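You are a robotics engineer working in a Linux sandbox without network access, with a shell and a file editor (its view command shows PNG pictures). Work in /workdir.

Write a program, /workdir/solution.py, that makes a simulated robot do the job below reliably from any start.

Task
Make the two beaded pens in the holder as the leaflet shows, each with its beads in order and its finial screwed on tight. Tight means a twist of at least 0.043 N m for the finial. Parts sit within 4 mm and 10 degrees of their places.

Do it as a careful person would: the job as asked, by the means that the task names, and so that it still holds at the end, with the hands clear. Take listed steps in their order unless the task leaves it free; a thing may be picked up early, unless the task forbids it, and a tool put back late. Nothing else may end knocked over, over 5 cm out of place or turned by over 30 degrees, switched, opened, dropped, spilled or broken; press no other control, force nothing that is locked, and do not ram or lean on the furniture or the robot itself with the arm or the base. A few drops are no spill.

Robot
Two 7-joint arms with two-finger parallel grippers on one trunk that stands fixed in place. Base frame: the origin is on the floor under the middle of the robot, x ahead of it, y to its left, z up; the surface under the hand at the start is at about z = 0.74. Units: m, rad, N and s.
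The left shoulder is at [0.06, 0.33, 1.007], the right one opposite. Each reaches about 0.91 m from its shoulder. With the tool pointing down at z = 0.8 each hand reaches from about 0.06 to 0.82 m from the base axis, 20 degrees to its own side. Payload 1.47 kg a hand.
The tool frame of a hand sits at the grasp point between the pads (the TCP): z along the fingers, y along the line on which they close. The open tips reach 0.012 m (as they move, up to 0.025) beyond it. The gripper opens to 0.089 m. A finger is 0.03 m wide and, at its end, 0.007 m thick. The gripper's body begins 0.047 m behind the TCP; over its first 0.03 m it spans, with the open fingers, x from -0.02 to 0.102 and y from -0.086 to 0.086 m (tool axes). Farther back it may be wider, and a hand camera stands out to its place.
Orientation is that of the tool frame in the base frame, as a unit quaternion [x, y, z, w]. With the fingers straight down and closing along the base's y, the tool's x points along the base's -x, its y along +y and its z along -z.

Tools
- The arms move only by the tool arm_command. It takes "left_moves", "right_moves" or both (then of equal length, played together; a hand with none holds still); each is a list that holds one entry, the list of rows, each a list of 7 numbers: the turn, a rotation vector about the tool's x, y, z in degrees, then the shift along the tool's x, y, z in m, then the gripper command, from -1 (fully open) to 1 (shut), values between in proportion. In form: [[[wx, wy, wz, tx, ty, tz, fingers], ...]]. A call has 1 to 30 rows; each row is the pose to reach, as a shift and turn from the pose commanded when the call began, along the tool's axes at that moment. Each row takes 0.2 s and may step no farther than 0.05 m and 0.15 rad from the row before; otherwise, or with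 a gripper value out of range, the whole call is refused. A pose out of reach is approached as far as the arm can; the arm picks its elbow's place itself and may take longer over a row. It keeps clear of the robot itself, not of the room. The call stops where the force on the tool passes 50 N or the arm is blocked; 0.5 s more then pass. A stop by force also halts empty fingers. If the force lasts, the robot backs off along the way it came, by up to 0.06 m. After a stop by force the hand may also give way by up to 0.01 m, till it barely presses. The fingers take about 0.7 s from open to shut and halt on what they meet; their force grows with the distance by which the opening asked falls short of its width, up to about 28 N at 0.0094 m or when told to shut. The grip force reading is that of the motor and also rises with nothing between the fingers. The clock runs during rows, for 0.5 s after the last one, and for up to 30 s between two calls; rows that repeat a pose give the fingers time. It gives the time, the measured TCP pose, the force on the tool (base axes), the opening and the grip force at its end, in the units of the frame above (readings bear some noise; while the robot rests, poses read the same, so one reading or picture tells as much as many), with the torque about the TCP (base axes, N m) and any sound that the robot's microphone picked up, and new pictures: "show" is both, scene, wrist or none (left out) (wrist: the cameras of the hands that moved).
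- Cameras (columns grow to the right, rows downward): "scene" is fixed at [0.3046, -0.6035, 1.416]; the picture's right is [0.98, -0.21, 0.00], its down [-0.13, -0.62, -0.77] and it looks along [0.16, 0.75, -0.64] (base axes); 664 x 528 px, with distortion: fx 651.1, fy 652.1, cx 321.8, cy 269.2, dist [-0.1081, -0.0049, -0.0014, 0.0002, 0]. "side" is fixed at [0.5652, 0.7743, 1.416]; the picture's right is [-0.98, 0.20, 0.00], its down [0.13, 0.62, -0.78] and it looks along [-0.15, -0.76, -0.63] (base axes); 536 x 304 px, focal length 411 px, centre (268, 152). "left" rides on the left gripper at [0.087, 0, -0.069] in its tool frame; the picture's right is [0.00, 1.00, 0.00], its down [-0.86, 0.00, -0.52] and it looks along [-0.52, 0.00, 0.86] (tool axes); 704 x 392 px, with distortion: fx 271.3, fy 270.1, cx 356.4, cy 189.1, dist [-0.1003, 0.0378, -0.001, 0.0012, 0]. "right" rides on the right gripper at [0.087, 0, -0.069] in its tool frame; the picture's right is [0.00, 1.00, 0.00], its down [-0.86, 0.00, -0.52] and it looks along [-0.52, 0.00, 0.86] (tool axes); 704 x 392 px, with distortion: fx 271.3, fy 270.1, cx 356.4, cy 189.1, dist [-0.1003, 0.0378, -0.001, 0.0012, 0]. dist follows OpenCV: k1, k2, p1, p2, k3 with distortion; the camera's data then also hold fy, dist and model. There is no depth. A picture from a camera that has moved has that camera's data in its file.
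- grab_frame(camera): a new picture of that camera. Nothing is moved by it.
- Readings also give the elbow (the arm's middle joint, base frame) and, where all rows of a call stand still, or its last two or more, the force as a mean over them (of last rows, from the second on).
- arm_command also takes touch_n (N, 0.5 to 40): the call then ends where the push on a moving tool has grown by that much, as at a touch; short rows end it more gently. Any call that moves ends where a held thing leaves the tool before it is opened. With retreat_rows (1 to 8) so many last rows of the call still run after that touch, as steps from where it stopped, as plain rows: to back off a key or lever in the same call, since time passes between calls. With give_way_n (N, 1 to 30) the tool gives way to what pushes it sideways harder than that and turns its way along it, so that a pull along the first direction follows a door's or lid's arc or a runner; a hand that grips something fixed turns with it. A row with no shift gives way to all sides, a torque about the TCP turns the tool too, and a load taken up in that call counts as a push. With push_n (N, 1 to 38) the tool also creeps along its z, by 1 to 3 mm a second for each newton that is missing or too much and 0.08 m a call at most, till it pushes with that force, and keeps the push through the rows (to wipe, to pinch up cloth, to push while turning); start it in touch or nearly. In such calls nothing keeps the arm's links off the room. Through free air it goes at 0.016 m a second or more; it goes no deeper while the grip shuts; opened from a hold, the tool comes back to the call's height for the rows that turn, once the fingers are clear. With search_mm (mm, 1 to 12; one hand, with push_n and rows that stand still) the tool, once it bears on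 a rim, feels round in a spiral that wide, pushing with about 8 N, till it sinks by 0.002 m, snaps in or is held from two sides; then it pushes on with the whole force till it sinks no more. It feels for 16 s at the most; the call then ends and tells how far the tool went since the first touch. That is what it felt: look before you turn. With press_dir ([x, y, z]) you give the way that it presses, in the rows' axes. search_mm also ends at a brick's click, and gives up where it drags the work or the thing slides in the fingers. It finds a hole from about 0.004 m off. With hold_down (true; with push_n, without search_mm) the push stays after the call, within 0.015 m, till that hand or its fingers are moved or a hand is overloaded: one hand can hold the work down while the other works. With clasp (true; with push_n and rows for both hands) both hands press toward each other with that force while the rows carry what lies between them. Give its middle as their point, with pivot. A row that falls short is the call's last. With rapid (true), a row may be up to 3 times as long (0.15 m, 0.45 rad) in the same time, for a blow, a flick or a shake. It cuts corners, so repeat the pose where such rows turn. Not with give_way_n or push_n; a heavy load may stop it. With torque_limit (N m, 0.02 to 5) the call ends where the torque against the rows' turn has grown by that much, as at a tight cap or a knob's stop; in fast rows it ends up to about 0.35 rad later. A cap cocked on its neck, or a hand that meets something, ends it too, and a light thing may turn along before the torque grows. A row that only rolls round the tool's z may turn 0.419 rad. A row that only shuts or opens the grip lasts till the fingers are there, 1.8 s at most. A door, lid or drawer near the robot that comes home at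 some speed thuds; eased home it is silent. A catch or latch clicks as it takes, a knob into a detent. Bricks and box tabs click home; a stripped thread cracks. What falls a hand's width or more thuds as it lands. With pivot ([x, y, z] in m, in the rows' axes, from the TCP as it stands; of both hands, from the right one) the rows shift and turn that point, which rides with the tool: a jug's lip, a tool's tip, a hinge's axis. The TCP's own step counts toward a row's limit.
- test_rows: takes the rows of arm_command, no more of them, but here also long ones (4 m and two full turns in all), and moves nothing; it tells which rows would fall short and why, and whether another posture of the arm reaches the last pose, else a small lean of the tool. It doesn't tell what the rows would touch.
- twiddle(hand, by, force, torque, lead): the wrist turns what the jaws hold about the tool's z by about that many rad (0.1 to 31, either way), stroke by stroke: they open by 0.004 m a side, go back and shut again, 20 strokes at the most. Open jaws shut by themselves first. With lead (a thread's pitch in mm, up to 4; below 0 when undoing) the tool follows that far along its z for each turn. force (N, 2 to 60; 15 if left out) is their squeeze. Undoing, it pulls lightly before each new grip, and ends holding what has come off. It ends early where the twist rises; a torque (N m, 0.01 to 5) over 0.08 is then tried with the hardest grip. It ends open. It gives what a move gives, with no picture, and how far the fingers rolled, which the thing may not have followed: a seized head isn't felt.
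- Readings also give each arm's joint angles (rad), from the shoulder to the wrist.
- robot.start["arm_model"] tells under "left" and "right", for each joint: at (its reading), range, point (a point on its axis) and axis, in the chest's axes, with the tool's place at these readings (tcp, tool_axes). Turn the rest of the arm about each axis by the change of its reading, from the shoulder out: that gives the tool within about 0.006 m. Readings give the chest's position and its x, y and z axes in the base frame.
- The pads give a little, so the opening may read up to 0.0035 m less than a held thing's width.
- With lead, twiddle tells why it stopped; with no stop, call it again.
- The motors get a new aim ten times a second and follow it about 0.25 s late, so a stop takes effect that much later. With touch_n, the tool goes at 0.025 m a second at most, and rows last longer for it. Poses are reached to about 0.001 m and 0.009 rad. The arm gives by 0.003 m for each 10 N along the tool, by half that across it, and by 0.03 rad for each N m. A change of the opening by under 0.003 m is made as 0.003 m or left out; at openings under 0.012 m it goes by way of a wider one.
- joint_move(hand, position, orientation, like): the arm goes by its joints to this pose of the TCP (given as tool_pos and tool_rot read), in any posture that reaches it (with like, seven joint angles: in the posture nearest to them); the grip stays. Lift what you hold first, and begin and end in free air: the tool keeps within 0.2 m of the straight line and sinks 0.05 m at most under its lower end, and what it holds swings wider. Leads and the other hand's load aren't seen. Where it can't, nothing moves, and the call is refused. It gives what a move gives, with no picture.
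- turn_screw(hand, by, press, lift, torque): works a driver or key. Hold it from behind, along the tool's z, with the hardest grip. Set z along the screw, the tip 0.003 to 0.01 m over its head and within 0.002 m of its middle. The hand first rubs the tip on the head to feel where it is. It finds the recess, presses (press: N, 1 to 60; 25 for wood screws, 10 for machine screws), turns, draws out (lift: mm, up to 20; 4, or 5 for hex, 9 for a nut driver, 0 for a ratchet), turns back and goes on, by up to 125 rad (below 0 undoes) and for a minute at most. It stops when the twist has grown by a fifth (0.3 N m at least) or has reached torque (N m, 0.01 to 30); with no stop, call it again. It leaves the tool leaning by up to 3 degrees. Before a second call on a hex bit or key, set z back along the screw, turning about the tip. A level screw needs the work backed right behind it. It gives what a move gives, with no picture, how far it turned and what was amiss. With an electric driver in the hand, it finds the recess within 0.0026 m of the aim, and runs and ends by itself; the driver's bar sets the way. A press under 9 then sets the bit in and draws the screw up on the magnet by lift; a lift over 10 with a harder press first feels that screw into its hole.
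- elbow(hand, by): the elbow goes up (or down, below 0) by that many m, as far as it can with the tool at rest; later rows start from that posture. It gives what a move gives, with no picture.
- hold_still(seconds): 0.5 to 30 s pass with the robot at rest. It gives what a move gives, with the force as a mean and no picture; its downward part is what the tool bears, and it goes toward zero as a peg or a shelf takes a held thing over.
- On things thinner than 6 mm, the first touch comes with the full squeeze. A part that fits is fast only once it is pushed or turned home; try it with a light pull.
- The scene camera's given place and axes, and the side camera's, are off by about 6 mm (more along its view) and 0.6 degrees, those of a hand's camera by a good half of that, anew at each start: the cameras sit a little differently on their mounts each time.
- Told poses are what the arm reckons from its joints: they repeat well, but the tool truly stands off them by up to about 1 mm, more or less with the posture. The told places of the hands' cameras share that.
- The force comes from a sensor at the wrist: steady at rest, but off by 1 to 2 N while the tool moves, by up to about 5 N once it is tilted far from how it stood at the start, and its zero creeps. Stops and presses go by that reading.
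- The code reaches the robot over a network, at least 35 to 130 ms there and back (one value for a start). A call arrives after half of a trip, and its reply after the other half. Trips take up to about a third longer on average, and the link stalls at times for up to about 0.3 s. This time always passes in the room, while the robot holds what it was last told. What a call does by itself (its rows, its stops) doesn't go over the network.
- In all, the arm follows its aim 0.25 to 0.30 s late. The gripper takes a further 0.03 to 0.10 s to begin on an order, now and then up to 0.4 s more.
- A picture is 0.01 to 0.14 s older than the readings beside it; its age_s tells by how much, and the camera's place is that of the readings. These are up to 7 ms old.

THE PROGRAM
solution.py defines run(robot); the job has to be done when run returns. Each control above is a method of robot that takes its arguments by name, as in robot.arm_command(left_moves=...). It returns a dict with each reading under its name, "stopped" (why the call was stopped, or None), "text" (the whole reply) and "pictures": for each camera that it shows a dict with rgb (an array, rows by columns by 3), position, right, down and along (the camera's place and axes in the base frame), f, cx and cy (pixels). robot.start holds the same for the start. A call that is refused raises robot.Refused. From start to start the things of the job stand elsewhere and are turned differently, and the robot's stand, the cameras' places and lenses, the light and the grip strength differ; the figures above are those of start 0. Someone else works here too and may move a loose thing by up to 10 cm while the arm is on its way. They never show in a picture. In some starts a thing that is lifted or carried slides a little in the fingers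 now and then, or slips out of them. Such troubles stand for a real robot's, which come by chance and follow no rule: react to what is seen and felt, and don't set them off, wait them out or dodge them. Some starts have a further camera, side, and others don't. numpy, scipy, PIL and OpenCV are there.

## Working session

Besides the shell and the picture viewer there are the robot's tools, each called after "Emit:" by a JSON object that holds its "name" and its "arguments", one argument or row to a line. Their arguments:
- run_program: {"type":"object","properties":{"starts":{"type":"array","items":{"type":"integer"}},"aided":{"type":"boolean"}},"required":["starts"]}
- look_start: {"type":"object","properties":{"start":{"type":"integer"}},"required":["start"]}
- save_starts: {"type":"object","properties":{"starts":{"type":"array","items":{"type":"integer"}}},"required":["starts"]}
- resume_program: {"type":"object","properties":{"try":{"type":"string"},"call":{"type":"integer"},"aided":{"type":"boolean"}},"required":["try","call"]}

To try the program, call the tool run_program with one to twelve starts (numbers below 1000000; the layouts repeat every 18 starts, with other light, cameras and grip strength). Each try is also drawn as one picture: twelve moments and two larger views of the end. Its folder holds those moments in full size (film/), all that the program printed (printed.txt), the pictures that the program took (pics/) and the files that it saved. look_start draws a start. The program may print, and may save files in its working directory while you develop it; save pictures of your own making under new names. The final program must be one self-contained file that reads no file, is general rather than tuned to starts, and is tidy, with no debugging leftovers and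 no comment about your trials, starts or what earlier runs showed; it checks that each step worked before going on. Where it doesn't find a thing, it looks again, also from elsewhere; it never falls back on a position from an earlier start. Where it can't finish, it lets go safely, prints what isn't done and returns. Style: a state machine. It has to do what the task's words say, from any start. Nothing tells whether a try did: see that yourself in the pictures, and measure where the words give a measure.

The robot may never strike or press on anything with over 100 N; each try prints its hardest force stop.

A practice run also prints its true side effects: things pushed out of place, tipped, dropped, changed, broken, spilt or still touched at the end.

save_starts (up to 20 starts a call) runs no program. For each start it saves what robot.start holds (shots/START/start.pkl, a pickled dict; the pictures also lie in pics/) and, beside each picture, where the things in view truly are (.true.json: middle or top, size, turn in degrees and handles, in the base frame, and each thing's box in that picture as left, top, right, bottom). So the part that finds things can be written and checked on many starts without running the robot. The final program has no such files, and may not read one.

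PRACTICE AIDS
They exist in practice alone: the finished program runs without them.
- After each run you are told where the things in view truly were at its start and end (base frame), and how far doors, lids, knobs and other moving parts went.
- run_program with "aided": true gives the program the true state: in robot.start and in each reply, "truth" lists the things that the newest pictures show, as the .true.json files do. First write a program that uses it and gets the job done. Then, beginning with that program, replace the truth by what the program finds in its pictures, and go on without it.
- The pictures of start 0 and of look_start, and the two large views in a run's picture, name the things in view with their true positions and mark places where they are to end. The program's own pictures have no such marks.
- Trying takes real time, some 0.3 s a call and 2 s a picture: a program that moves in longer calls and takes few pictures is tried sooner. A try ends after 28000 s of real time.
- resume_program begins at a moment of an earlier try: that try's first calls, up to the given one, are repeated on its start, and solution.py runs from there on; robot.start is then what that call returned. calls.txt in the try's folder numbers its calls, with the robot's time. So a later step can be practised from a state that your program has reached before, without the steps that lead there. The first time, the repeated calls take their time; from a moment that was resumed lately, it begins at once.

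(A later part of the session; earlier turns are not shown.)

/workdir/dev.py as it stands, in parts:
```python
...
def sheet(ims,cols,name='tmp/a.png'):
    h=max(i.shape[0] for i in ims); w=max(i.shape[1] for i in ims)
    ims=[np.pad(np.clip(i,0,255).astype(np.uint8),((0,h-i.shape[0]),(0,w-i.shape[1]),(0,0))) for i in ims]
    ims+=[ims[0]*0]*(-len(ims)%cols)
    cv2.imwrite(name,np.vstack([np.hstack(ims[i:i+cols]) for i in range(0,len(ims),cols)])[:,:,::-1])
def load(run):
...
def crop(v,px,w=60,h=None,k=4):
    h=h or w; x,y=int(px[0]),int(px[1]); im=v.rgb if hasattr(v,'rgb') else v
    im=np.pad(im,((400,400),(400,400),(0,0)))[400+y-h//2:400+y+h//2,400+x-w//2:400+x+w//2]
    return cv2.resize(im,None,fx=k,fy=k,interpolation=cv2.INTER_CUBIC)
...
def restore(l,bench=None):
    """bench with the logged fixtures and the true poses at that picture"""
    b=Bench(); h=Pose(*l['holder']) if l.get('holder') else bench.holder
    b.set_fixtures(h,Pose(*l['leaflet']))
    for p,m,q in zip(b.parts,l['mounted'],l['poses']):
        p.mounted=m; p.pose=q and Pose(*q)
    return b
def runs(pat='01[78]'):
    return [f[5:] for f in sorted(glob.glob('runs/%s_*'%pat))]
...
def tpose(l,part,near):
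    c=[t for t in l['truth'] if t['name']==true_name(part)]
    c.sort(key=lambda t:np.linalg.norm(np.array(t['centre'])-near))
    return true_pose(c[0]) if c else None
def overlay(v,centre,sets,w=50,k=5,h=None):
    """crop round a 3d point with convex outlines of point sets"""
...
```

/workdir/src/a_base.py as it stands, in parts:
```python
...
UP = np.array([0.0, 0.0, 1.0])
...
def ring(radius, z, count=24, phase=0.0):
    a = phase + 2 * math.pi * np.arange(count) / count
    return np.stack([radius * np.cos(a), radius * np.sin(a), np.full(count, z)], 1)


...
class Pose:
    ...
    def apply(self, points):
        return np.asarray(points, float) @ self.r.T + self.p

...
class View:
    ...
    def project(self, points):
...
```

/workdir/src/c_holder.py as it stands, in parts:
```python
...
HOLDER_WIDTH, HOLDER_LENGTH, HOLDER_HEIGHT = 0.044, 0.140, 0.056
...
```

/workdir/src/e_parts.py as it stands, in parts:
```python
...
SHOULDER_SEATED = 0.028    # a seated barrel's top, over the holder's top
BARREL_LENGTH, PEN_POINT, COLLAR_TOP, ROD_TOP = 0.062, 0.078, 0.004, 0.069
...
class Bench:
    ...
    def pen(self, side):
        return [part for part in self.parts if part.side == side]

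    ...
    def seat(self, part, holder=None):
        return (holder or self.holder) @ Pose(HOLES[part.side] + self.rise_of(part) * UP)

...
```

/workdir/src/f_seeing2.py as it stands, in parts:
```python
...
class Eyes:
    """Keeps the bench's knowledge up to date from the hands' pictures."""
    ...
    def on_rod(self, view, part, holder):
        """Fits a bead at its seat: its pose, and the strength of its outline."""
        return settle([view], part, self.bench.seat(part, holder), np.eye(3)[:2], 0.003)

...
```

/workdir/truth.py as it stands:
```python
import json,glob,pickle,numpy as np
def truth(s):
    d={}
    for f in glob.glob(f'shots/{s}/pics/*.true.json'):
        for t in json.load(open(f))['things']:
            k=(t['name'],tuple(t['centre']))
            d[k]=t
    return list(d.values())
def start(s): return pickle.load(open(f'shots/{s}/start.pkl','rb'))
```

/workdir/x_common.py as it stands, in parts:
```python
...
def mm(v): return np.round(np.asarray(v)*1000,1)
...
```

Emit:
{"name": "run_program", "arguments": {
  "starts": [18,19,20,21,22,23,24,25,26],
  "aided": true
}}

```text
start 18: the program ran to its end; ended at 820 s after 315 calls; force stops 0; side effects: none; picture: runs/020_start18/film.png
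truly, at the start (base frame, m): pink pen barrel middle [0.42, 0.194, 0.745], turned -129.0 degrees; red round bead middle [0.463, 0.089, 0.747], turned 17.0 degrees; white disc bead middle [0.617, -0.054, 0.744], turned 9.0 degrees; orange hexagon bead middle [0.476, 0.327, 0.747], turned -93.0 degrees; pink disc bead middle [0.424, -0.124, 0.744], turned 143.0 degrees; yellow cube bead middle [0.696, -0.148, 0.747], turned 20.0 degrees; teal pen barrel middle [0.533, -0.096, 0.745], turned 65.0 degrees; green cube bead middle [0.427, 0.01, 0.747], turned 23.0 degrees; black disc bead middle [0.62, -0.012, 0.744], turned 34.0 degrees; blue round bead middle [0.546, 0.196, 0.747], turned 90.0 degrees; teal disc bead middle [0.361, 0.082, 0.744], turned -134.0 degrees; purple hexagon bead middle [0.377, 0.036, 0.747], turned -165.0 degrees; finial middle [0.5, 0.188, 0.748], turned 13.0 degrees; finial middle [0.658, -0.033, 0.748], turned -125.0 degrees; leaflet middle [0.802, 0.167, 0.873], turned -85.0 degrees
truly, at the end (base frame, m): pink pen barrel middle [0.525, 0.09, 0.82], turned -3.0 degrees; red round bead middle [0.525, 0.091, 0.835], turned 55.0 degrees; white disc bead middle [0.525, 0.091, 0.846], turned -17.0 degrees; orange hexagon bead middle [0.525, 0.091, 0.857], turned -94.0 degrees; pink disc bead middle [0.525, 0.091, 0.869], turned -174.0 degrees; yellow cube bead middle [0.525, 0.091, 0.88], turned 42.0 degrees; teal pen barrel middle [0.525, 0.01, 0.82], turned -3.0 degrees; green cube bead middle [0.524, 0.01, 0.835], turned 135.0 degrees; black disc bead middle [0.524, 0.01, 0.846], turned 93.0 degrees; blue round bead middle [0.524, 0.01, 0.857], turned 124.0 degrees; teal disc bead middle [0.524, 0.01, 0.868], turned -89.0 degrees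; purple hexagon bead middle [0.524, 0.01, 0.879], turned -147.0 degrees; finial middle [0.525, 0.09, 0.895], turned 39.0 degrees; finial middle [0.525, 0.01, 0.895], turned 172.0 degrees
Both pens are made.

start 19: the program ran to its end; ended at 859 s after 332 calls; force stops 0; side effects: none; picture: runs/020_start19/film.png
truly, at the start (base frame, m): pink pen barrel middle [0.584, 0.16, 0.745], turned -63.0 degrees; red round bead middle [0.693, -0.146, 0.747], turned -58.0 degrees; white disc bead middle [0.38, -0.005, 0.744], turned -42.0 degrees; orange hexagon bead middle [0.633, 0.051, 0.747], turned 42.0 degrees; pink disc bead middle [0.583, -0.167, 0.744], turned -121.0 degrees; yellow cube bead middle [0.476, -0.147, 0.747], turned 3.0 degrees; teal pen barrel middle [0.513, -0.246, 0.745], turned 109.0 degrees; green cube bead middle [0.469, 0.214, 0.747], turned -150.0 degrees; black disc bead middle [0.661, -0.057, 0.744], turned 127.0 degrees; blue round bead middle [0.681, 0.231, 0.747], turned 119.0 degrees; teal disc bead middle [0.617, -0.239, 0.744], turned -74.0 degrees; purple hexagon bead middle [0.464, 0.095, 0.747], turned 153.0 degrees; finial middle [0.517, 0.081, 0.748], turned -89.0 degrees; finial middle [0.585, -0.074, 0.748], turned -83.0 degrees; leaflet middle [0.828, -0.02, 0.873], turned -92.0 degrees
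truly, at the end (base frame, m): pink pen barrel middle [0.525, -0.01, 0.82], turned -93.0 degrees; red round bead middle [0.525, -0.01, 0.835], turned 131.0 degrees; white disc bead middle [0.525, -0.01, 0.846], turned -94.0 degrees; orange hexagon bead middle [0.525, -0.01, 0.857], turned 87.0 degrees; pink disc bead middle [0.525, -0.01, 0.869], turned -130.0 degrees; yellow cube bead middle [0.525, -0.01, 0.88], turned 41.0 degrees; teal pen barrel middle [0.525, -0.09, 0.82], turned -3.0 degrees; green cube bead middle [0.526, -0.09, 0.835], turned -137.0 degrees; black disc bead middle [0.526, -0.09, 0.846], turned 64.0 degrees; blue round bead middle [0.526, -0.09, 0.857], turned 102.0 degrees; teal disc bead middle [0.526, -0.09, 0.868], turned -92.0 degrees; purple hexagon bead middle [0.526, -0.09, 0.879], turned 88.0 degrees; finial middle [0.525, -0.01, 0.895], turned -151.0 degrees; finial middle [0.525, -0.09, 0.895], turned -115.0 degrees
weak yellow cube (left pen) 0.0 | moved teal barrel (right pen) [ 21. -62.] 0.73 locate | slid black disc (right pen) [-0.   0.   2.2] | miss 1 black disc (right pen) | Both pens are made.

start 20: the program ran to its end; ended at 784 s after 297 calls; force stops 0; side effects: none; picture: runs/020_start20/film.png
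truly, at the start (base frame, m): pink pen barrel middle [0.47, 0.107, 0.745], turned -93.0 degrees; red round bead middle [0.613, -0.146, 0.747], turned 24.0 degrees; white disc bead middle [0.525, 0.023, 0.744], turned -54.0 degrees; orange hexagon bead middle [0.529, 0.116, 0.747], turned -71.0 degrees; pink disc bead middle [0.462, -0.348, 0.744], turned 7.0 degrees; yellow cube bead middle [0.343, -0.048, 0.747], turned -28.0 degrees; teal pen barrel middle [0.598, -0.309, 0.745], turned 52.0 degrees; green cube bead middle [0.549, 0.163, 0.747], turned -121.0 degrees; black disc bead middle [0.652, -0.022, 0.744], turned 44.0 degrees; blue round bead middle [0.372, -0.194, 0.747], turned 32.0 degrees; teal disc bead middle [0.432, -0.145, 0.744], turned 119.0 degrees; purple hexagon bead middle [0.415, 0.013, 0.747], turned -104.0 degrees; finial middle [0.61, -0.216, 0.748], turned 126.0 degrees; finial middle [0.468, -0.021, 0.748], turned -140.0 degrees; leaflet middle [0.823, -0.109, 0.873], turned -84.0 degrees
truly, at the end (base frame, m): pink pen barrel middle [0.525, -0.06, 0.82], turned -4.0 degrees; red round bead middle [0.525, -0.06, 0.835], turned -10.0 degrees; white disc bead middle [0.524, -0.059, 0.846], turned -147.0 degrees; orange hexagon bead middle [0.524, -0.06, 0.857], turned -92.0 degrees; pink disc bead middle [0.524, -0.059, 0.869], turned 7.0 degrees; yellow cube bead middle [0.524, -0.059, 0.88], turned -47.0 degrees; teal pen barrel middle [0.525, -0.14, 0.82], turned -3.0 degrees; green cube bead middle [0.525, -0.139, 0.835], turned -136.0 degrees; black disc bead middle [0.525, -0.139, 0.846], turned -31.0 degrees; blue round bead middle [0.525, -0.139, 0.857], turned 2.0 degrees; teal disc bead middle [0.525, -0.139, 0.868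], turned 148.0 degrees; purple hexagon bead middle [0.525, -0.139, 0.879], turned -150.0 degrees; finial middle [0.525, -0.139, 0.895], turned 108.0 degrees; finial middle [0.525, -0.06, 0.895], turned -146.0 degrees
slid green cube (right pen) [-0.  0. -3.] | gone chrome finial (left pen) pick | Both pens are made.

start 21: the program ran to its end; ended at 884 s after 340 calls; force stops 0; side effects: none; picture: runs/020_start21/film.png
truly, at the start (base frame, m): pink pen barrel middle [0.456, 0.124, 0.745], turned -93.0 degrees; red round bead middle [0.324, 0.049, 0.747], turned 179.0 degrees; white disc bead middle [0.398, -0.052, 0.744], turned -55.0 degrees; orange hexagon bead middle [0.614, 0.026, 0.747], turned 42.0 degrees; pink disc bead middle [0.571, -0.115, 0.744], turned -102.0 degrees; yellow cube bead middle [0.587, -0.207, 0.747], turned 26.0 degrees; teal pen barrel middle [0.42, -0.197, 0.745], turned 120.0 degrees; green cube bead middle [0.626, -0.047, 0.747], turned 126.0 degrees; black disc bead middle [0.573, 0.098, 0.744], turned 71.0 degrees; blue round bead middle [0.69, 0.015, 0.747], turned 122.0 degrees; teal disc bead middle [0.693, -0.036, 0.744], turned 15.0 degrees; purple hexagon bead middle [0.452, -0.041, 0.747], turned 76.0 degrees; finial middle [0.622, -0.092, 0.748], turned -101.0 degrees; finial middle [0.565, 0.047, 0.748], turned 99.0 degrees
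truly, at the end (base frame, m): pink pen barrel middle [0.525, -0.01, 0.82], turned -3.0 degrees; red round bead middle [0.525, -0.011, 0.835], turned 114.0 degrees; white disc bead middle [0.525, -0.011, 0.846], turned -25.0 degrees; orange hexagon bead middle [0.525, -0.011, 0.857], turned 18.0 degrees; pink disc bead middle [0.525, -0.011, 0.869], turned -130.0 degrees; yellow cube bead middle [0.525, -0.011, 0.88], turned 32.0 degrees; teal pen barrel middle [0.525, -0.09, 0.82], turned -2.0 degrees; green cube bead middle [0.524, -0.09, 0.835], turned 134.0 degrees; black disc bead middle [0.524, -0.09, 0.846], turned 94.0 degrees; blue round bead middle [0.524, -0.09, 0.857], turned -92.0 degrees; teal disc bead middle [0.524, -0.09, 0.868], turned -155.0 degrees; purple hexagon bead middle [0.524, -0.09, 0.879], turned -95.0 degrees; finial middle [0.525, -0.09, 0.895], turned -152.0 degrees; finial middle [0.525, -0.01, 0.895], turned 125.0 degrees
miss 1 chrome finial (right pen) | miss 2 chrome finial (right pen) | Both pens are made.

start 22: the program ran to its end; ended at 872 s after 341 calls; force stops 0; side effects: none; picture: runs/020_start22/film.png
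truly, at the start (base frame, m): pink pen barrel middle [0.438, 0.105, 0.745], turned -104.0 degrees; red round bead middle [0.48, 0.215, 0.747], turned -177.0 degrees; white disc bead middle [0.532, -0.316, 0.744], turned -17.0 degrees; orange hexagon bead middle [0.595, 0.13, 0.747], turned 174.0 degrees; pink disc bead middle [0.784, -0.321, 0.744], turned -4.0 degrees; yellow cube bead middle [0.423, -0.167, 0.747], turned -120.0 degrees; teal pen barrel middle [0.6, -0.248, 0.745], turned 94.0 degrees; green cube bead middle [0.474, 0.001, 0.747], turned -125.0 degrees; black disc bead middle [0.533, -0.37, 0.744], turned 105.0 degrees; blue round bead middle [0.662, -0.203, 0.747], turned -137.0 degrees; teal disc bead middle [0.684, -0.123, 0.744], turned 81.0 degrees; purple hexagon bead middle [0.618, 0.2, 0.747], turned 128.0 degrees; finial middle [0.648, -0.096, 0.748], turned -5.0 degrees; finial middle [0.72, -0.053, 0.748], turned -144.0 degrees
truly, at the end (base frame, m): pink pen barrel middle [0.575, -0.01, 0.82], turned 87.0 degrees; red round bead middle [0.576, -0.01, 0.835], turned -165.0 degrees; white disc bead middle [0.575, -0.011, 0.846], turned -21.0 degrees; orange hexagon bead middle [0.575, -0.01, 0.857], turned -153.0 degrees; pink disc bead middle [0.575, -0.01, 0.869], turned -9.0 degrees; yellow cube bead middle [0.574, -0.01, 0.88], turned -48.0 degrees; teal pen barrel middle [0.575, -0.09, 0.82], turned -3.0 degrees; green cube bead middle [0.574, -0.091, 0.835], turned 131.0 degrees; black disc bead middle [0.575, -0.091, 0.846], turned 101.0 degrees; blue round bead middle [0.575, -0.091, 0.857], turned -158.0 degrees; teal disc bead middle [0.575, -0.091, 0.868], turned 85.0 degrees; purple hexagon bead middle [0.575, -0.091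, 0.879], turned 150.0 degrees; finial middle [0.575, -0.01, 0.895], turned -22.0 degrees; finial middle [0.575, -0.09, 0.895], turned -176.0 degrees
gone pink barrel (left pen) pick | gone pink barrel (left pen) pick | slid blue round (right pen) [0.  0.  2.1] | miss 1 purple hexagon (right pen) | slid chrome finial (right pen) [0.  0.  2.4] | miss 1 chrome finial (right pen) | Both pens are made.

start 23: the program ran to its end; ended at 829 s after 320 calls; force stops 0; side effects: none; picture: runs/020_start23/film.png
truly, at the start (base frame, m): pink pen barrel middle [0.522, 0.253, 0.745], turned -86.0 degrees; red round bead middle [0.62, 0.246, 0.747], turned 6.0 degrees; white disc bead middle [0.558, 0.083, 0.744], turned 97.0 degrees; orange hexagon bead middle [0.448, 0.047, 0.747], turned 120.0 degrees; pink disc bead middle [0.569, -0.155, 0.744], turned 77.0 degrees; yellow cube bead middle [0.643, -0.225, 0.747], turned 115.0 degrees; teal pen barrel middle [0.504, -0.197, 0.745], turned 88.0 degrees; green cube bead middle [0.687, -0.001, 0.747], turned 146.0 degrees; black disc bead middle [0.423, -0.01, 0.744], turned -20.0 degrees; blue round bead middle [0.662, 0.374, 0.747], turned 127.0 degrees; teal disc bead middle [0.425, -0.128, 0.744], turned -83.0 degrees; purple hexagon bead middle [0.598, -0.057, 0.747], turned -32.0 degrees; finial middle [0.617, 0.382, 0.748], turned -94.0 degrees; finial middle [0.604, 0.204, 0.748], turned 129.0 degrees
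truly, at the end (base frame, m): pink pen barrel middle [0.525, 0.09, 0.82], turned -2.0 degrees; red round bead middle [0.525, 0.09, 0.835], turned 20.0 degrees; white disc bead middle [0.524, 0.09, 0.846], turned 126.0 degrees; orange hexagon bead middle [0.525, 0.089, 0.857], turned -90.0 degrees; pink disc bead middle [0.525, 0.089, 0.869], turned 61.0 degrees; yellow cube bead middle [0.525, 0.089, 0.88], turned 143.0 degrees; teal pen barrel middle [0.525, 0.01, 0.82], turned -2.0 degrees; green cube bead middle [0.526, 0.01, 0.835], turned 40.0 degrees; black disc bead middle [0.526, 0.011, 0.846], turned 18.0 degrees; blue round bead middle [0.525, 0.011, 0.857], turned 121.0 degrees; teal disc bead middle [0.526, 0.011, 0.868], turned -43.0 degrees; purple hexagon bead middle [0.526, 0.011, 0.879], turned -36.0 degrees; finial middle [0.525, 0.09, 0.895], turned -97.0 degrees; finial middle [0.525, 0.011, 0.895], turned 141.0 degrees
weak chrome finial (left pen) 0.32 | Both pens are made.

start 24: the program ran to its end; ended at 832 s after 388 calls; force stops 0; side effects: none; picture: runs/020_start24/film.png
truly, at the start (base frame, m): pink pen barrel middle [0.488, 0.082, 0.745], turned -97.0 degrees; red round bead middle [0.484, -0.043, 0.747], turned -14.0 degrees; white disc bead middle [0.499, -0.401, 0.744], turned 1.0 degrees; orange hexagon bead middle [0.316, 0.008, 0.747], turned -75.0 degrees; pink disc bead middle [0.394, -0.379, 0.744], turned 138.0 degrees; yellow cube bead middle [0.701, -0.171, 0.747], turned 168.0 degrees; teal pen barrel middle [0.606, -0.247, 0.745], turned 114.0 degrees; green cube bead middle [0.666, 0.04, 0.747], turned 50.0 degrees; black disc bead middle [0.392, -0.203, 0.744], turned 140.0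 degrees; blue round bead middle [0.596, -0.045, 0.747], turned -57.0 degrees; teal disc bead middle [0.478, -0.444, 0.744], turned -16.0 degrees; purple hexagon bead middle [0.465, 0.21, 0.747], turned 66.0 degrees; finial middle [0.718, 0.017, 0.748], turned -1.0 degrees; finial middle [0.587, -0.148, 0.748], turned -83.0 degrees
truly, at the end (base frame, m): pink pen barrel middle [0.525, -0.11, 0.82], turned 0.0 degrees; red round bead middle [0.524, -0.111, 0.835], turned 1.0 degrees; white disc bead middle [0.524, -0.111, 0.846], turned 16.0 degrees; orange hexagon bead middle [0.524, -0.112, 0.857], turned -151.0 degrees; pink disc bead middle [0.524, -0.112, 0.869], turned 153.0 degrees; yellow cube bead middle [0.524, -0.112, 0.88], turned 45.0 degrees; teal pen barrel middle [0.525, -0.19, 0.82], turned -3.0 degrees; green cube bead middle [0.524, -0.189, 0.835], turned 41.0 degrees; black disc bead middle [0.525, -0.189, 0.846], turned 122.0 degrees; blue round bead middle [0.525, -0.189, 0.857], turned -94.0 degrees; teal disc bead middle [0.525, -0.189, 0.868], turned -7.0 degrees; purple hexagon bead middle [0.525, -0.189, 0.879], turned 25.0 degrees; finial middle [0.557, -0.08, 0.747], turned -43.0 degrees; finial middle [0.525, -0.19, 0.895], turned -103.0 degrees
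gone pink barrel (left pen) pick | gone pink barrel (left pen) pick | miss 1 chrome finial (left pen) |    [twiddle stopped: the grip shut on nothing] | chrome finial (left pen), tighten: the fingers no longer find it | chrome finial (left pen), verify: it is not in its place | moved chrome finial (left pen) [32. 31.] 0.31 search | gone chrome finial (left pen) locate | chrome finial (left pen), pick: there is no way to take it | gone chrome finial (left pen) locate | gone chrome finial (left pen) locate | chrome finial (left pen), pick: there is no way to take it | gone chrome finial (left pen) locate | chrome finial (left pen), pick: there is no way to take it | moved chrome finial (left pen) [3. 3.] 0.28 locate | chrome finial (left pen), pick: there is no way to take it | chrome finial (left pen), pick: there is no way to take it | gone chrome finial (left pen) locate | gone chrome finial (left pen) locate | chrome finial (left pen), pick: there is no way to take it | moved chrome finial (left pen) [3. 3.] 0.28 locate | chrome finial (left pen), pick: there is no way to take it | chrome finial (left pen), pick: there is no way to take it | Not done: chrome finial (left pen)

start 25: the program ran to its end; ended at 815 s after 312 calls; force stops 0; side effects: none; picture: runs/020_start25/film.png
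truly, at the start (base frame, m): pink pen barrel middle [0.543, 0.245, 0.745], turned -123.0 degrees; red round bead middle [0.628, 0.203, 0.747], turned -139.0 degrees; white disc bead middle [0.659, 0.051, 0.744], turned 22.0 degrees; orange hexagon bead middle [0.388, 0.038, 0.747], turned -76.0 degrees; pink disc bead middle [0.625, 0.005, 0.744], turned 38.0 degrees; yellow cube bead middle [0.482, -0.22, 0.747], turned -110.0 degrees; teal pen barrel middle [0.589, -0.08, 0.745], turned 88.0 degrees; green cube bead middle [0.513, 0.144, 0.747], turned -139.0 degrees; black disc bead middle [0.447, 0.158, 0.744], turned -9.0 degrees; blue round bead middle [0.595, 0.072, 0.747], turned -27.0 degrees; teal disc bead middle [0.427, -0.161, 0.744], turned 119.0 degrees; purple hexagon bead middle [0.697, 0.334, 0.747], turned 52.0 degrees; finial middle [0.466, -0.017, 0.748], turned 175.0 degrees; finial middle [0.563, -0.303, 0.748], turned -151.0 degrees
truly, at the end (base frame, m): pink pen barrel middle [0.525, 0.04, 0.82], turned -3.0 degrees; white disc bead middle [0.525, 0.041, 0.846], turned 62.0 degrees; orange hexagon bead middle [0.525, 0.041, 0.857], turned -34.0 degrees; pink disc bead middle [0.525, 0.041, 0.869], turned 62.0 degrees; yellow cube bead middle [0.525, 0.041, 0.88], turned -139.0 degrees; teal pen barrel middle [0.525, -0.04, 0.82], turned -2.0 degrees; green cube bead middle [0.526, -0.039, 0.835], turned 132.0 degrees; black disc bead middle [0.526, -0.039, 0.846], turned 17.0 degrees; teal disc bead middle [0.526, -0.039, 0.868], turned 176.0 degrees; purple hexagon bead middle [0.526, -0.039, 0.879], turned 28.0 degrees; finial middle [0.525, -0.039, 0.895], turned 128.0 degrees; finial middle [0.525, 0.041, 0.895], turned -154.0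 degrees
gone pink barrel (left pen) pick | gone pink barrel (left pen) pick | Both pens are made.

start 26: the program ran to its end; ended at 874 s after 347 calls; force stops 0; side effects: none; picture: runs/020_start26/film.png
truly, at the start (base frame, m): pink pen barrel middle [0.44, 0.202, 0.745], turned -84.0 degrees; red round bead middle [0.643, 0.212, 0.747], turned -40.0 degrees; white disc bead middle [0.725, 0.006, 0.744], turned 36.0 degrees; orange hexagon bead middle [0.523, 0.088, 0.747], turned -44.0 degrees; pink disc bead middle [0.639, 0.164, 0.744], turned 142.0 degrees; yellow cube bead middle [0.403, 0.015, 0.747], turned -26.0 degrees; teal pen barrel middle [0.569, -0.222, 0.745], turned 109.0 degrees; green cube bead middle [0.593, 0.134, 0.747], turned -110.0 degrees; black disc bead middle [0.608, -0.03, 0.744], turned 41.0 degrees; blue round bead middle [0.646, -0.102, 0.747], turned 167.0 degrees; teal disc bead middle [0.486, -0.089, 0.744], turned 66.0 degrees; purple hexagon bead middle [0.685, 0.225, 0.747], turned -13.0 degrees; finial middle [0.723, 0.148, 0.748], turned 27.0 degrees; finial middle [0.462, -0.187, 0.748], turned 20.0 degrees
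truly, at the end (base frame, m): pink pen barrel middle [0.575, 0.04, 0.82], turned -4.0 degrees; red round bead middle [0.574, 0.041, 0.835], turned -43.0 degrees; white disc bead middle [0.574, 0.04, 0.846], turned 17.0 degrees; orange hexagon bead middle [0.574, 0.04, 0.857], turned -33.0 degrees; pink disc bead middle [0.574, 0.04, 0.869], turned 157.0 degrees; yellow cube bead middle [0.574, 0.041, 0.88], turned 43.0 degrees; teal pen barrel middle [0.575, -0.04, 0.82], turned -2.0 degrees; green cube bead middle [0.575, -0.04, 0.835], turned -46.0 degrees; black disc bead middle [0.574, -0.039, 0.846], turned 37.0 degrees; blue round bead middle [0.574, -0.039, 0.857], turned 166.0 degrees; teal disc bead middle [0.574, -0.039, 0.868], turned 106.0 degrees; purple hexagon bead middle [0.574, -0.039, 0.879], turned -15.0 degrees; finial middle [0.574, -0.04, 0.895], turned 69.0 degrees; finial middle [0.575, 0.04, 0.895], turned 2.0 degrees
miss 1 chrome finial (left pen) | Both pens are made.
```

```bash
cd /workdir; grep -n "finial (left" runs/020_start24/out.txt | head -30; python - <<'E'
from dev import *
L=load('020_start24')
idx=[i for i,l in enumerate(L) if l['part']==13][:12]
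ims=[]
for i in idx:
    l=L[i]; print(i,l['tag'],l['arm'],[ (t['name'][:6],t['centre'],t['tilt'],t['yaw']) for t in l['truth'] if 'finial' in t['name'] or 'pink pen' in t['name']], mm(l['tool'][0]),mm(l['opening']))
    if l['tag'] in('align','start_finial'):
        v=l['view']; ims.append(crop(v,v.project(v.tool.apply([0,0,0.04])),110,130,3))
sheet(ims,5)
E
```

```text
106:# locate chrome finial (left pen) right 635 pic 76 call 291
107:# pick chrome finial (left pen) right 638 pic 77 call 293
108:# set_aside chrome finial (left pen) right 648 pic 78 call 299
109:# choose chrome finial (left pen) right 655 pic 78 call 304
110:# locate chrome finial (left pen) right 655 pic 78 call 304
111:# pick chrome finial (left pen) right 658 pic 79 call 306
112:# align chrome finial (left pen) right 666 pic 80 call 312
113:# start_finial chrome finial (left pen) right 669 pic 81 call 314
114:miss 1 chrome finial (left pen)
115:# tighten chrome finial (left pen) right 678 pic 85 call 325
117:chrome finial (left pen), tighten: the fingers no longer find it
118:# recover chrome finial (left pen) right 697 pic 85 call 326
119:# verify chrome finial (left pen) right 700 pic 85 call 328
120:chrome finial (left pen), verify: it is not in its place
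121:# recover chrome finial (left pen) right 704 pic 87 call 331
122:# choose chrome finial (left pen) right 704 pic 87 call 331
123:# search chrome finial (left pen) right 704 pic 87 call 331
125:moved chrome finial (left pen) [32. 31.] 0.31 search
126:# locate chrome finial (left pen) right 710 pic 88 call 335
127:gone chrome finial (left pen) locate
128:# choose chrome finial (left pen) right 712 pic 89 call 337
129:# search chrome finial (left pen) right 712 pic 89 call 337
130:# locate chrome finial (left pen) right 713 pic 90 call 339
131:# pick chrome finial (left pen) right 714 pic 91 call 341
132:chrome finial (left pen), pick: there is no way to take it
133:# recover chrome finial (left pen) right 714 pic 91 call 341
134:# choose chrome finial (left pen) right 714 pic 91 call 341
135:# locate chrome finial (left pen) right 714 pic 91 call 341
136:gone chrome finial (left pen) locate
137:# choose chrome finial (left pen) right 716 pic 92 call 343
76 locate right [('pink p', [0.525, -0.109, 0.82], 1, 0.0), ('finial', [0.718, 0.017, 0.748], 0, -1.0), ('finial', [0.525, -0.19, 0.895], 0, -103.0)] [657.1  19.6 841.4] 31.5
77 pick right [('pink p', [0.525, -0.109, 0.82], 1, 0.0), ('finial', [0.718, 0.017, 0.748], 0, -1.0), ('finial', [0.525, -0.19, 0.895], 0, -103.0)] [706.6   7.3 812.6] 27.6
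78 locate right [('pink p', [0.525, -0.109, 0.82], 1, 0.0), ('finial', [0.639, 0.03, 0.748], 0, -1.0), ('finial', [0.525, -0.19, 0.895], 0, -103.0)] [578.2  28.5 842.6] 32.0
79 pick right [('pink p', [0.525, -0.109, 0.82], 1, 0.0), ('finial', [0.639, 0.03, 0.748], 0, -1.0), ('finial', [0.525, -0.19, 0.895], 0, -103.0)] [640.3  30.6 814.1] 27.1
80 align right [('pink p', [0.525, -0.109, 0.82], 1, 0.0), ('finial', [0.524, -0.109, 0.918], 0, -31.0), ('finial', [0.525, -0.19, 0.895], 0, -103.0)] [ 525.8 -108.4  940.3] 12.9
81 start_finial right [('pink p', [0.525, -0.109, 0.82], 1, 0.0), ('finial', [0.523, -0.107, 0.9], 1, -30.0), ('finial', [0.525, -0.19, 0.895], 0, -103.0)] [ 525.1 -106.8  921.6] 12.9
82 start_finial right [('pink p', [0.525, -0.11, 0.82], 1, 0.0), ('finial', [0.523, -0.107, 0.901], 1, -30.0), ('finial', [0.525, -0.19, 0.895], 0, -103.0)] [ 525.1 -106.9  924.1] 12.9
83 start_finial right [('pink p', [0.525, -0.11, 0.82], 1, 0.0), ('finial', [0.521, -0.106, 0.901], 1, -30.0), ('finial', [0.525, -0.19, 0.895], 0, -103.0)] [ 522.9 -105.7  923. ] 12.9
84 start_finial right [('pink p', [0.525, -0.11, 0.82], 1, 0.0), ('finial', [0.52, -0.107, 0.903], 1, -30.0), ('finial', [0.525, -0.19, 0.895], 0, -103.0)] [ 522.2 -105.9  925.1] 12.9
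85 verify right [('pink p', [0.525, -0.11, 0.82], 1, 0.0), ('finial', [0.557, -0.08, 0.747], 102, -43.0), ('finial', [0.525, -0.19, 0.895], 0, -103.0)] [ 522.  -105.4  940.2] 24.8
86 verify right [('pink p', [0.525, -0.11, 0.82], 1, 0.0), ('finial', [0.557, -0.08, 0.747], 102, -43.0), ('finial', [0.525, -0.19, 0.895], 0, -103.0)] [ 524.  -129.   971.3] 32.0
87 search right [('pink p', [0.525, -0.11, 0.82], 1, 0.0), ('finial', [0.557, -0.08, 0.747], 102, -43.0), ('finial', [0.525, -0.19, 0.895], 0, -103.0)] [420.1 -53.8 884.1] 32.0
```

View /workdir/tmp/a.png

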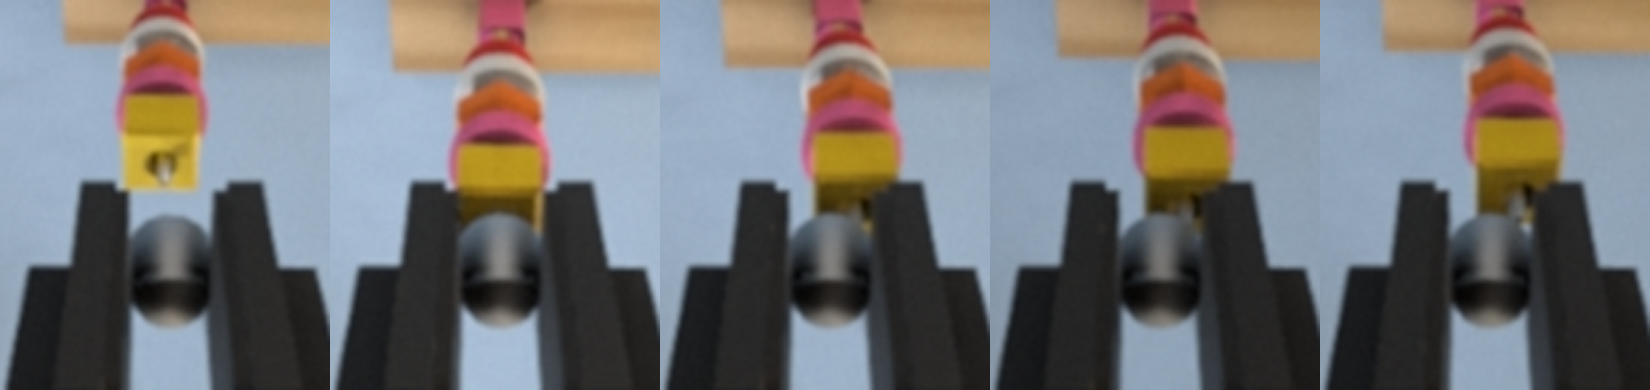

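```bash
cd /workdir && cat > t19.py <<'E'
from dev import *
ims=[]
for r in runs('0[12][0789]'):
    if not os.path.exists(f'runs/{r}/log.pkl'): continue
    L=load(r)
    for k in (12,13):
        idx=[i for i,l in enumerate(L) if l['part']==k and l['tag'] in('align','start_finial')]
        out=[]
        for i in idx:
            l=L[i]; b=restore(l); part=b.parts[k]; bead=b.pen(part.side)[-2]; seat=b.seat(part).p
            f=tpose(l,part,seat); t=tpose(l,bead,seat); pen=tpose(l,b.pen(part.side)[0],seat)
            if t is None or pen is None or f is None: continue
            v=l['view']; R=v.tool.r
            pose,st=Eyes(b).on_rod(v,bead,b.holder)
            d=(f.p-t.p)@R
            e=((v.tool@Pose(*l['held'])).p-pose.p)@R
            out.append('%s t(%.0f,%.0f) e(%.1f,%.1f) z%.0f/%.0f'%(l['tag'][0],d[0]*1e3,d[1]*1e3,e[0]*1e3,e[1]*1e3,f.p[2]*1e3-900,pen.p[2]*1e3-824.5))
        print(r[:3],r[9:],k,' | '.join(out))
E
python t19.py
```

```text
Traceback (most recent call last):
  File "/workdir/t19.py", line 7, in <module>
    idx=[i for i,l in enumerate(L) if l['part']==k and l['tag'] in('align','start_finial')]
                                      ~^^^^^^^^
KeyError: 'part'
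```

```bash
cd /workdir && sed -i "s/runs('0\[12\]\[0789\]')/runs('019')+runs('020')/" t19.py && python t19.py
```

```text
019 12 12 a t(0,2) e(0.0,1.9) z18/-0 | s t(0,-0) e(-1.0,0.8) z0/-0 | s t(0,-0) e(1.1,0.9) z2/3
019 12 13 a t(-1,1) e(-0.7,1.3) z18/-0 | s t(0,0) e(0.4,0.2) z0/-0 | s t(0,0) e(2.4,-0.1) z2/2
019 4 12 a t(-1,-0) e(-1.8,0.4) z19/-0 | s t(-1,0) e(-1.2,-0.3) z0/-0 | s t(-0,0) e(0.1,-0.5) z2/2
019 4 13 a t(0,1) e(0.5,0.3) z18/-0 | s t(1,1) e(1.3,1.2) z0/-0 | s t(1,1) e(3.6,1.0) z3/3
019 9 12 a t(1,-1) e(-0.2,-1.1) z19/-0 | s t(-0,-0) e(-1.5,0.1) z0/-0 | s t(-0,-0) e(0.8,0.2) z3/3
019 9 13 a t(3,1) e(1.1,1.2) z19/-0 | s t(1,0) e(-0.5,1.1) z0/-0 | s t(1,1) e(1.1,0.9) z3/3
020 18 12 a t(1,-2) e(1.0,-1.7) z18/-0 | s t(-0,-0) e(-0.5,-0.3) z0/-0 | s t(-0,-0) e(0.8,-0.2) z2/2
020 18 13 a t(2,-0) e(1.3,-0.0) z19/-0 | s t(1,0) e(0.2,1.0) z0/-0 | s t(1,-0) e(2.1,0.7) z3/3
020 19 12 a t(-2,-1) e(-3.4,-0.6) z19/-0 | s t(-0,0) e(-1.8,-0.0) z0/-0 | s t(-0,0) e(0.8,0.2) z3/3
020 19 13 a t(1,1) e(0.9,1.3) z19/-0 | s t(0,0) e(-0.7,1.1) z0/-0 | s t(0,0) e(1.7,0.8) z3/3
020 20 12 a t(0,1) e(-0.2,1.3) z19/-0 | s t(0,0) e(-1.1,-0.2) z0/-0 | s t(-1,0) e(0.2,-0.2) z2/2
020 20 13 a t(0,1) e(-0.5,1.5) z19/-0 | s t(0,-0) e(-0.2,0.6) z0/-0 | s t(-1,0) e(1.9,-0.0) z2/2
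020 21 12 a t(1,-1) e(1.4,-2.4) z18/-0 | s t(0,-0) e(-0.6,-0.7) z0/-0 | s t(-2,-0) e(-3.9,-1.4) z3/-0 | s t(-5,1) e(-5.0,0.0) z1/-0 | s t(-5,1) e(-5.3,0.1) z4/-0 | s t(-0,0) e(-0.5,-0.7) z0/-0 | s t(1,0) e(-0.3,-0.9) z3/-0
020 21 13 a t(0,-1) e(-0.8,-1.3) z19/-0 | s t(-1,-1) e(-0.4,-0.9) z0/-0 | s t(-1,-0) e(1.8,-0.7) z3/3
020 22 12 a t(-0,-1) e(-1.3,-1.1) z18/-0 | s t(2,0) e(-0.9,0.2) z1/-0 | s t(1,0) e(-0.4,0.4) z4/-0 | s t(-1,0) e(-3.3,0.1) z0/-0 | s t(-1,0) e(-1.1,-0.3) z3/3
020 22 13 a t(2,-0) e(0.4,0.3) z19/-0 | s t(1,0) e(-0.5,-0.4) z0/-0 | s t(1,-0) e(1.5,-0.4) z3/3
020 23 12 a t(-3,-2) e(-2.7,-1.0) z18/-0 | s t(1,1) e(0.2,0.2) z0/-0 | s t(1,1) e(2.3,0.2) z2/3
020 23 13 a t(0,-2) e(0.2,-2.7) z16/-0 | s t(1,-0) e(0.5,0.9) z0/-0 | s t(1,0) e(2.8,0.7) z3/3
020 24 12 a t(1,1) e(1.9,1.1) z18/-0 | s t(0,1) e(0.5,0.6) z0/-0 | s t(0,1) e(1.7,0.1) z2/2
020 24 13 a t(1,1) e(2.4,1.2) z18/-0 | s t(0,-0) e(2.0,-0.1) z0/-0 | s t(-2,-5) e(0.4,-4.3) z1/-0 | s t(-3,-4) e(-1.5,-4.5) z1/-0 | s t(-3,-4) e(-1.4,-5.0) z3/-0
020 25 12 a t(0,0) e(0.7,-0.8) z19/-0 | s t(-1,1) e(-0.7,0.9) z0/-0 | s t(0,0) e(1.0,1.1) z2/2
020 25 13 a t(-0,2) e(0.5,1.2) z18/-0 | s t(0,0) e(1.4,0.1) z0/-0 | s t(0,-0) e(3.2,-0.4) z3/3
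020 26 12 a t(-0,1) e(1.5,1.0) z18/-0 | s t(-0,0) e(0.9,0.7) z0/-0 | s t(-0,1) e(2.5,0.9) z2/3
020 26 13 a t(5,2) e(3.6,1.6) z19/-0 | s t(4,1) e(2.6,0.7) z1/-0 | s t(3,1) e(2.7,0.8) z4/-0 | s t(-0,0) e(-1.5,0.7) z0/-0 | s t(-1,0) e(-7.9,0.0) z2/3
```

```bash
cd /workdir && cat > t20.py <<'E'
from dev import *
ims=[]
for r in runs('019')+runs('020'):
    L=load(r)
    for k in (12,13):
        for l in [l for l in L if l['part']==k and l['tag']=='align']:
            b=restore(l); part=b.parts[k]; bead=b.pen(part.side)[-2]; seat=b.seat(bead).p; v=l['view']
            pose,st=Eyes(b).on_rod(v,bead,b.holder)
            top=np.array([*pose.p[:2],b.holder.p[2]+HOLDER_HEIGHT+SHOULDER_SEATED+ROD_TOP])
            im=overlay(v,seat+0.008*UP,[(pose.apply(bead.shape.points),(255,255,255)),(top+ring(0.00125,0),(255,0,0))],w=50,k=4,h=64)
            cv2.putText(im,'%s %.2f'%(r[9:],st),(2,14),0,0.5,(0,0,0),2); ims.append(im)
sheet(ims,8)
E
python t20.py
```

```text
(no output)
```

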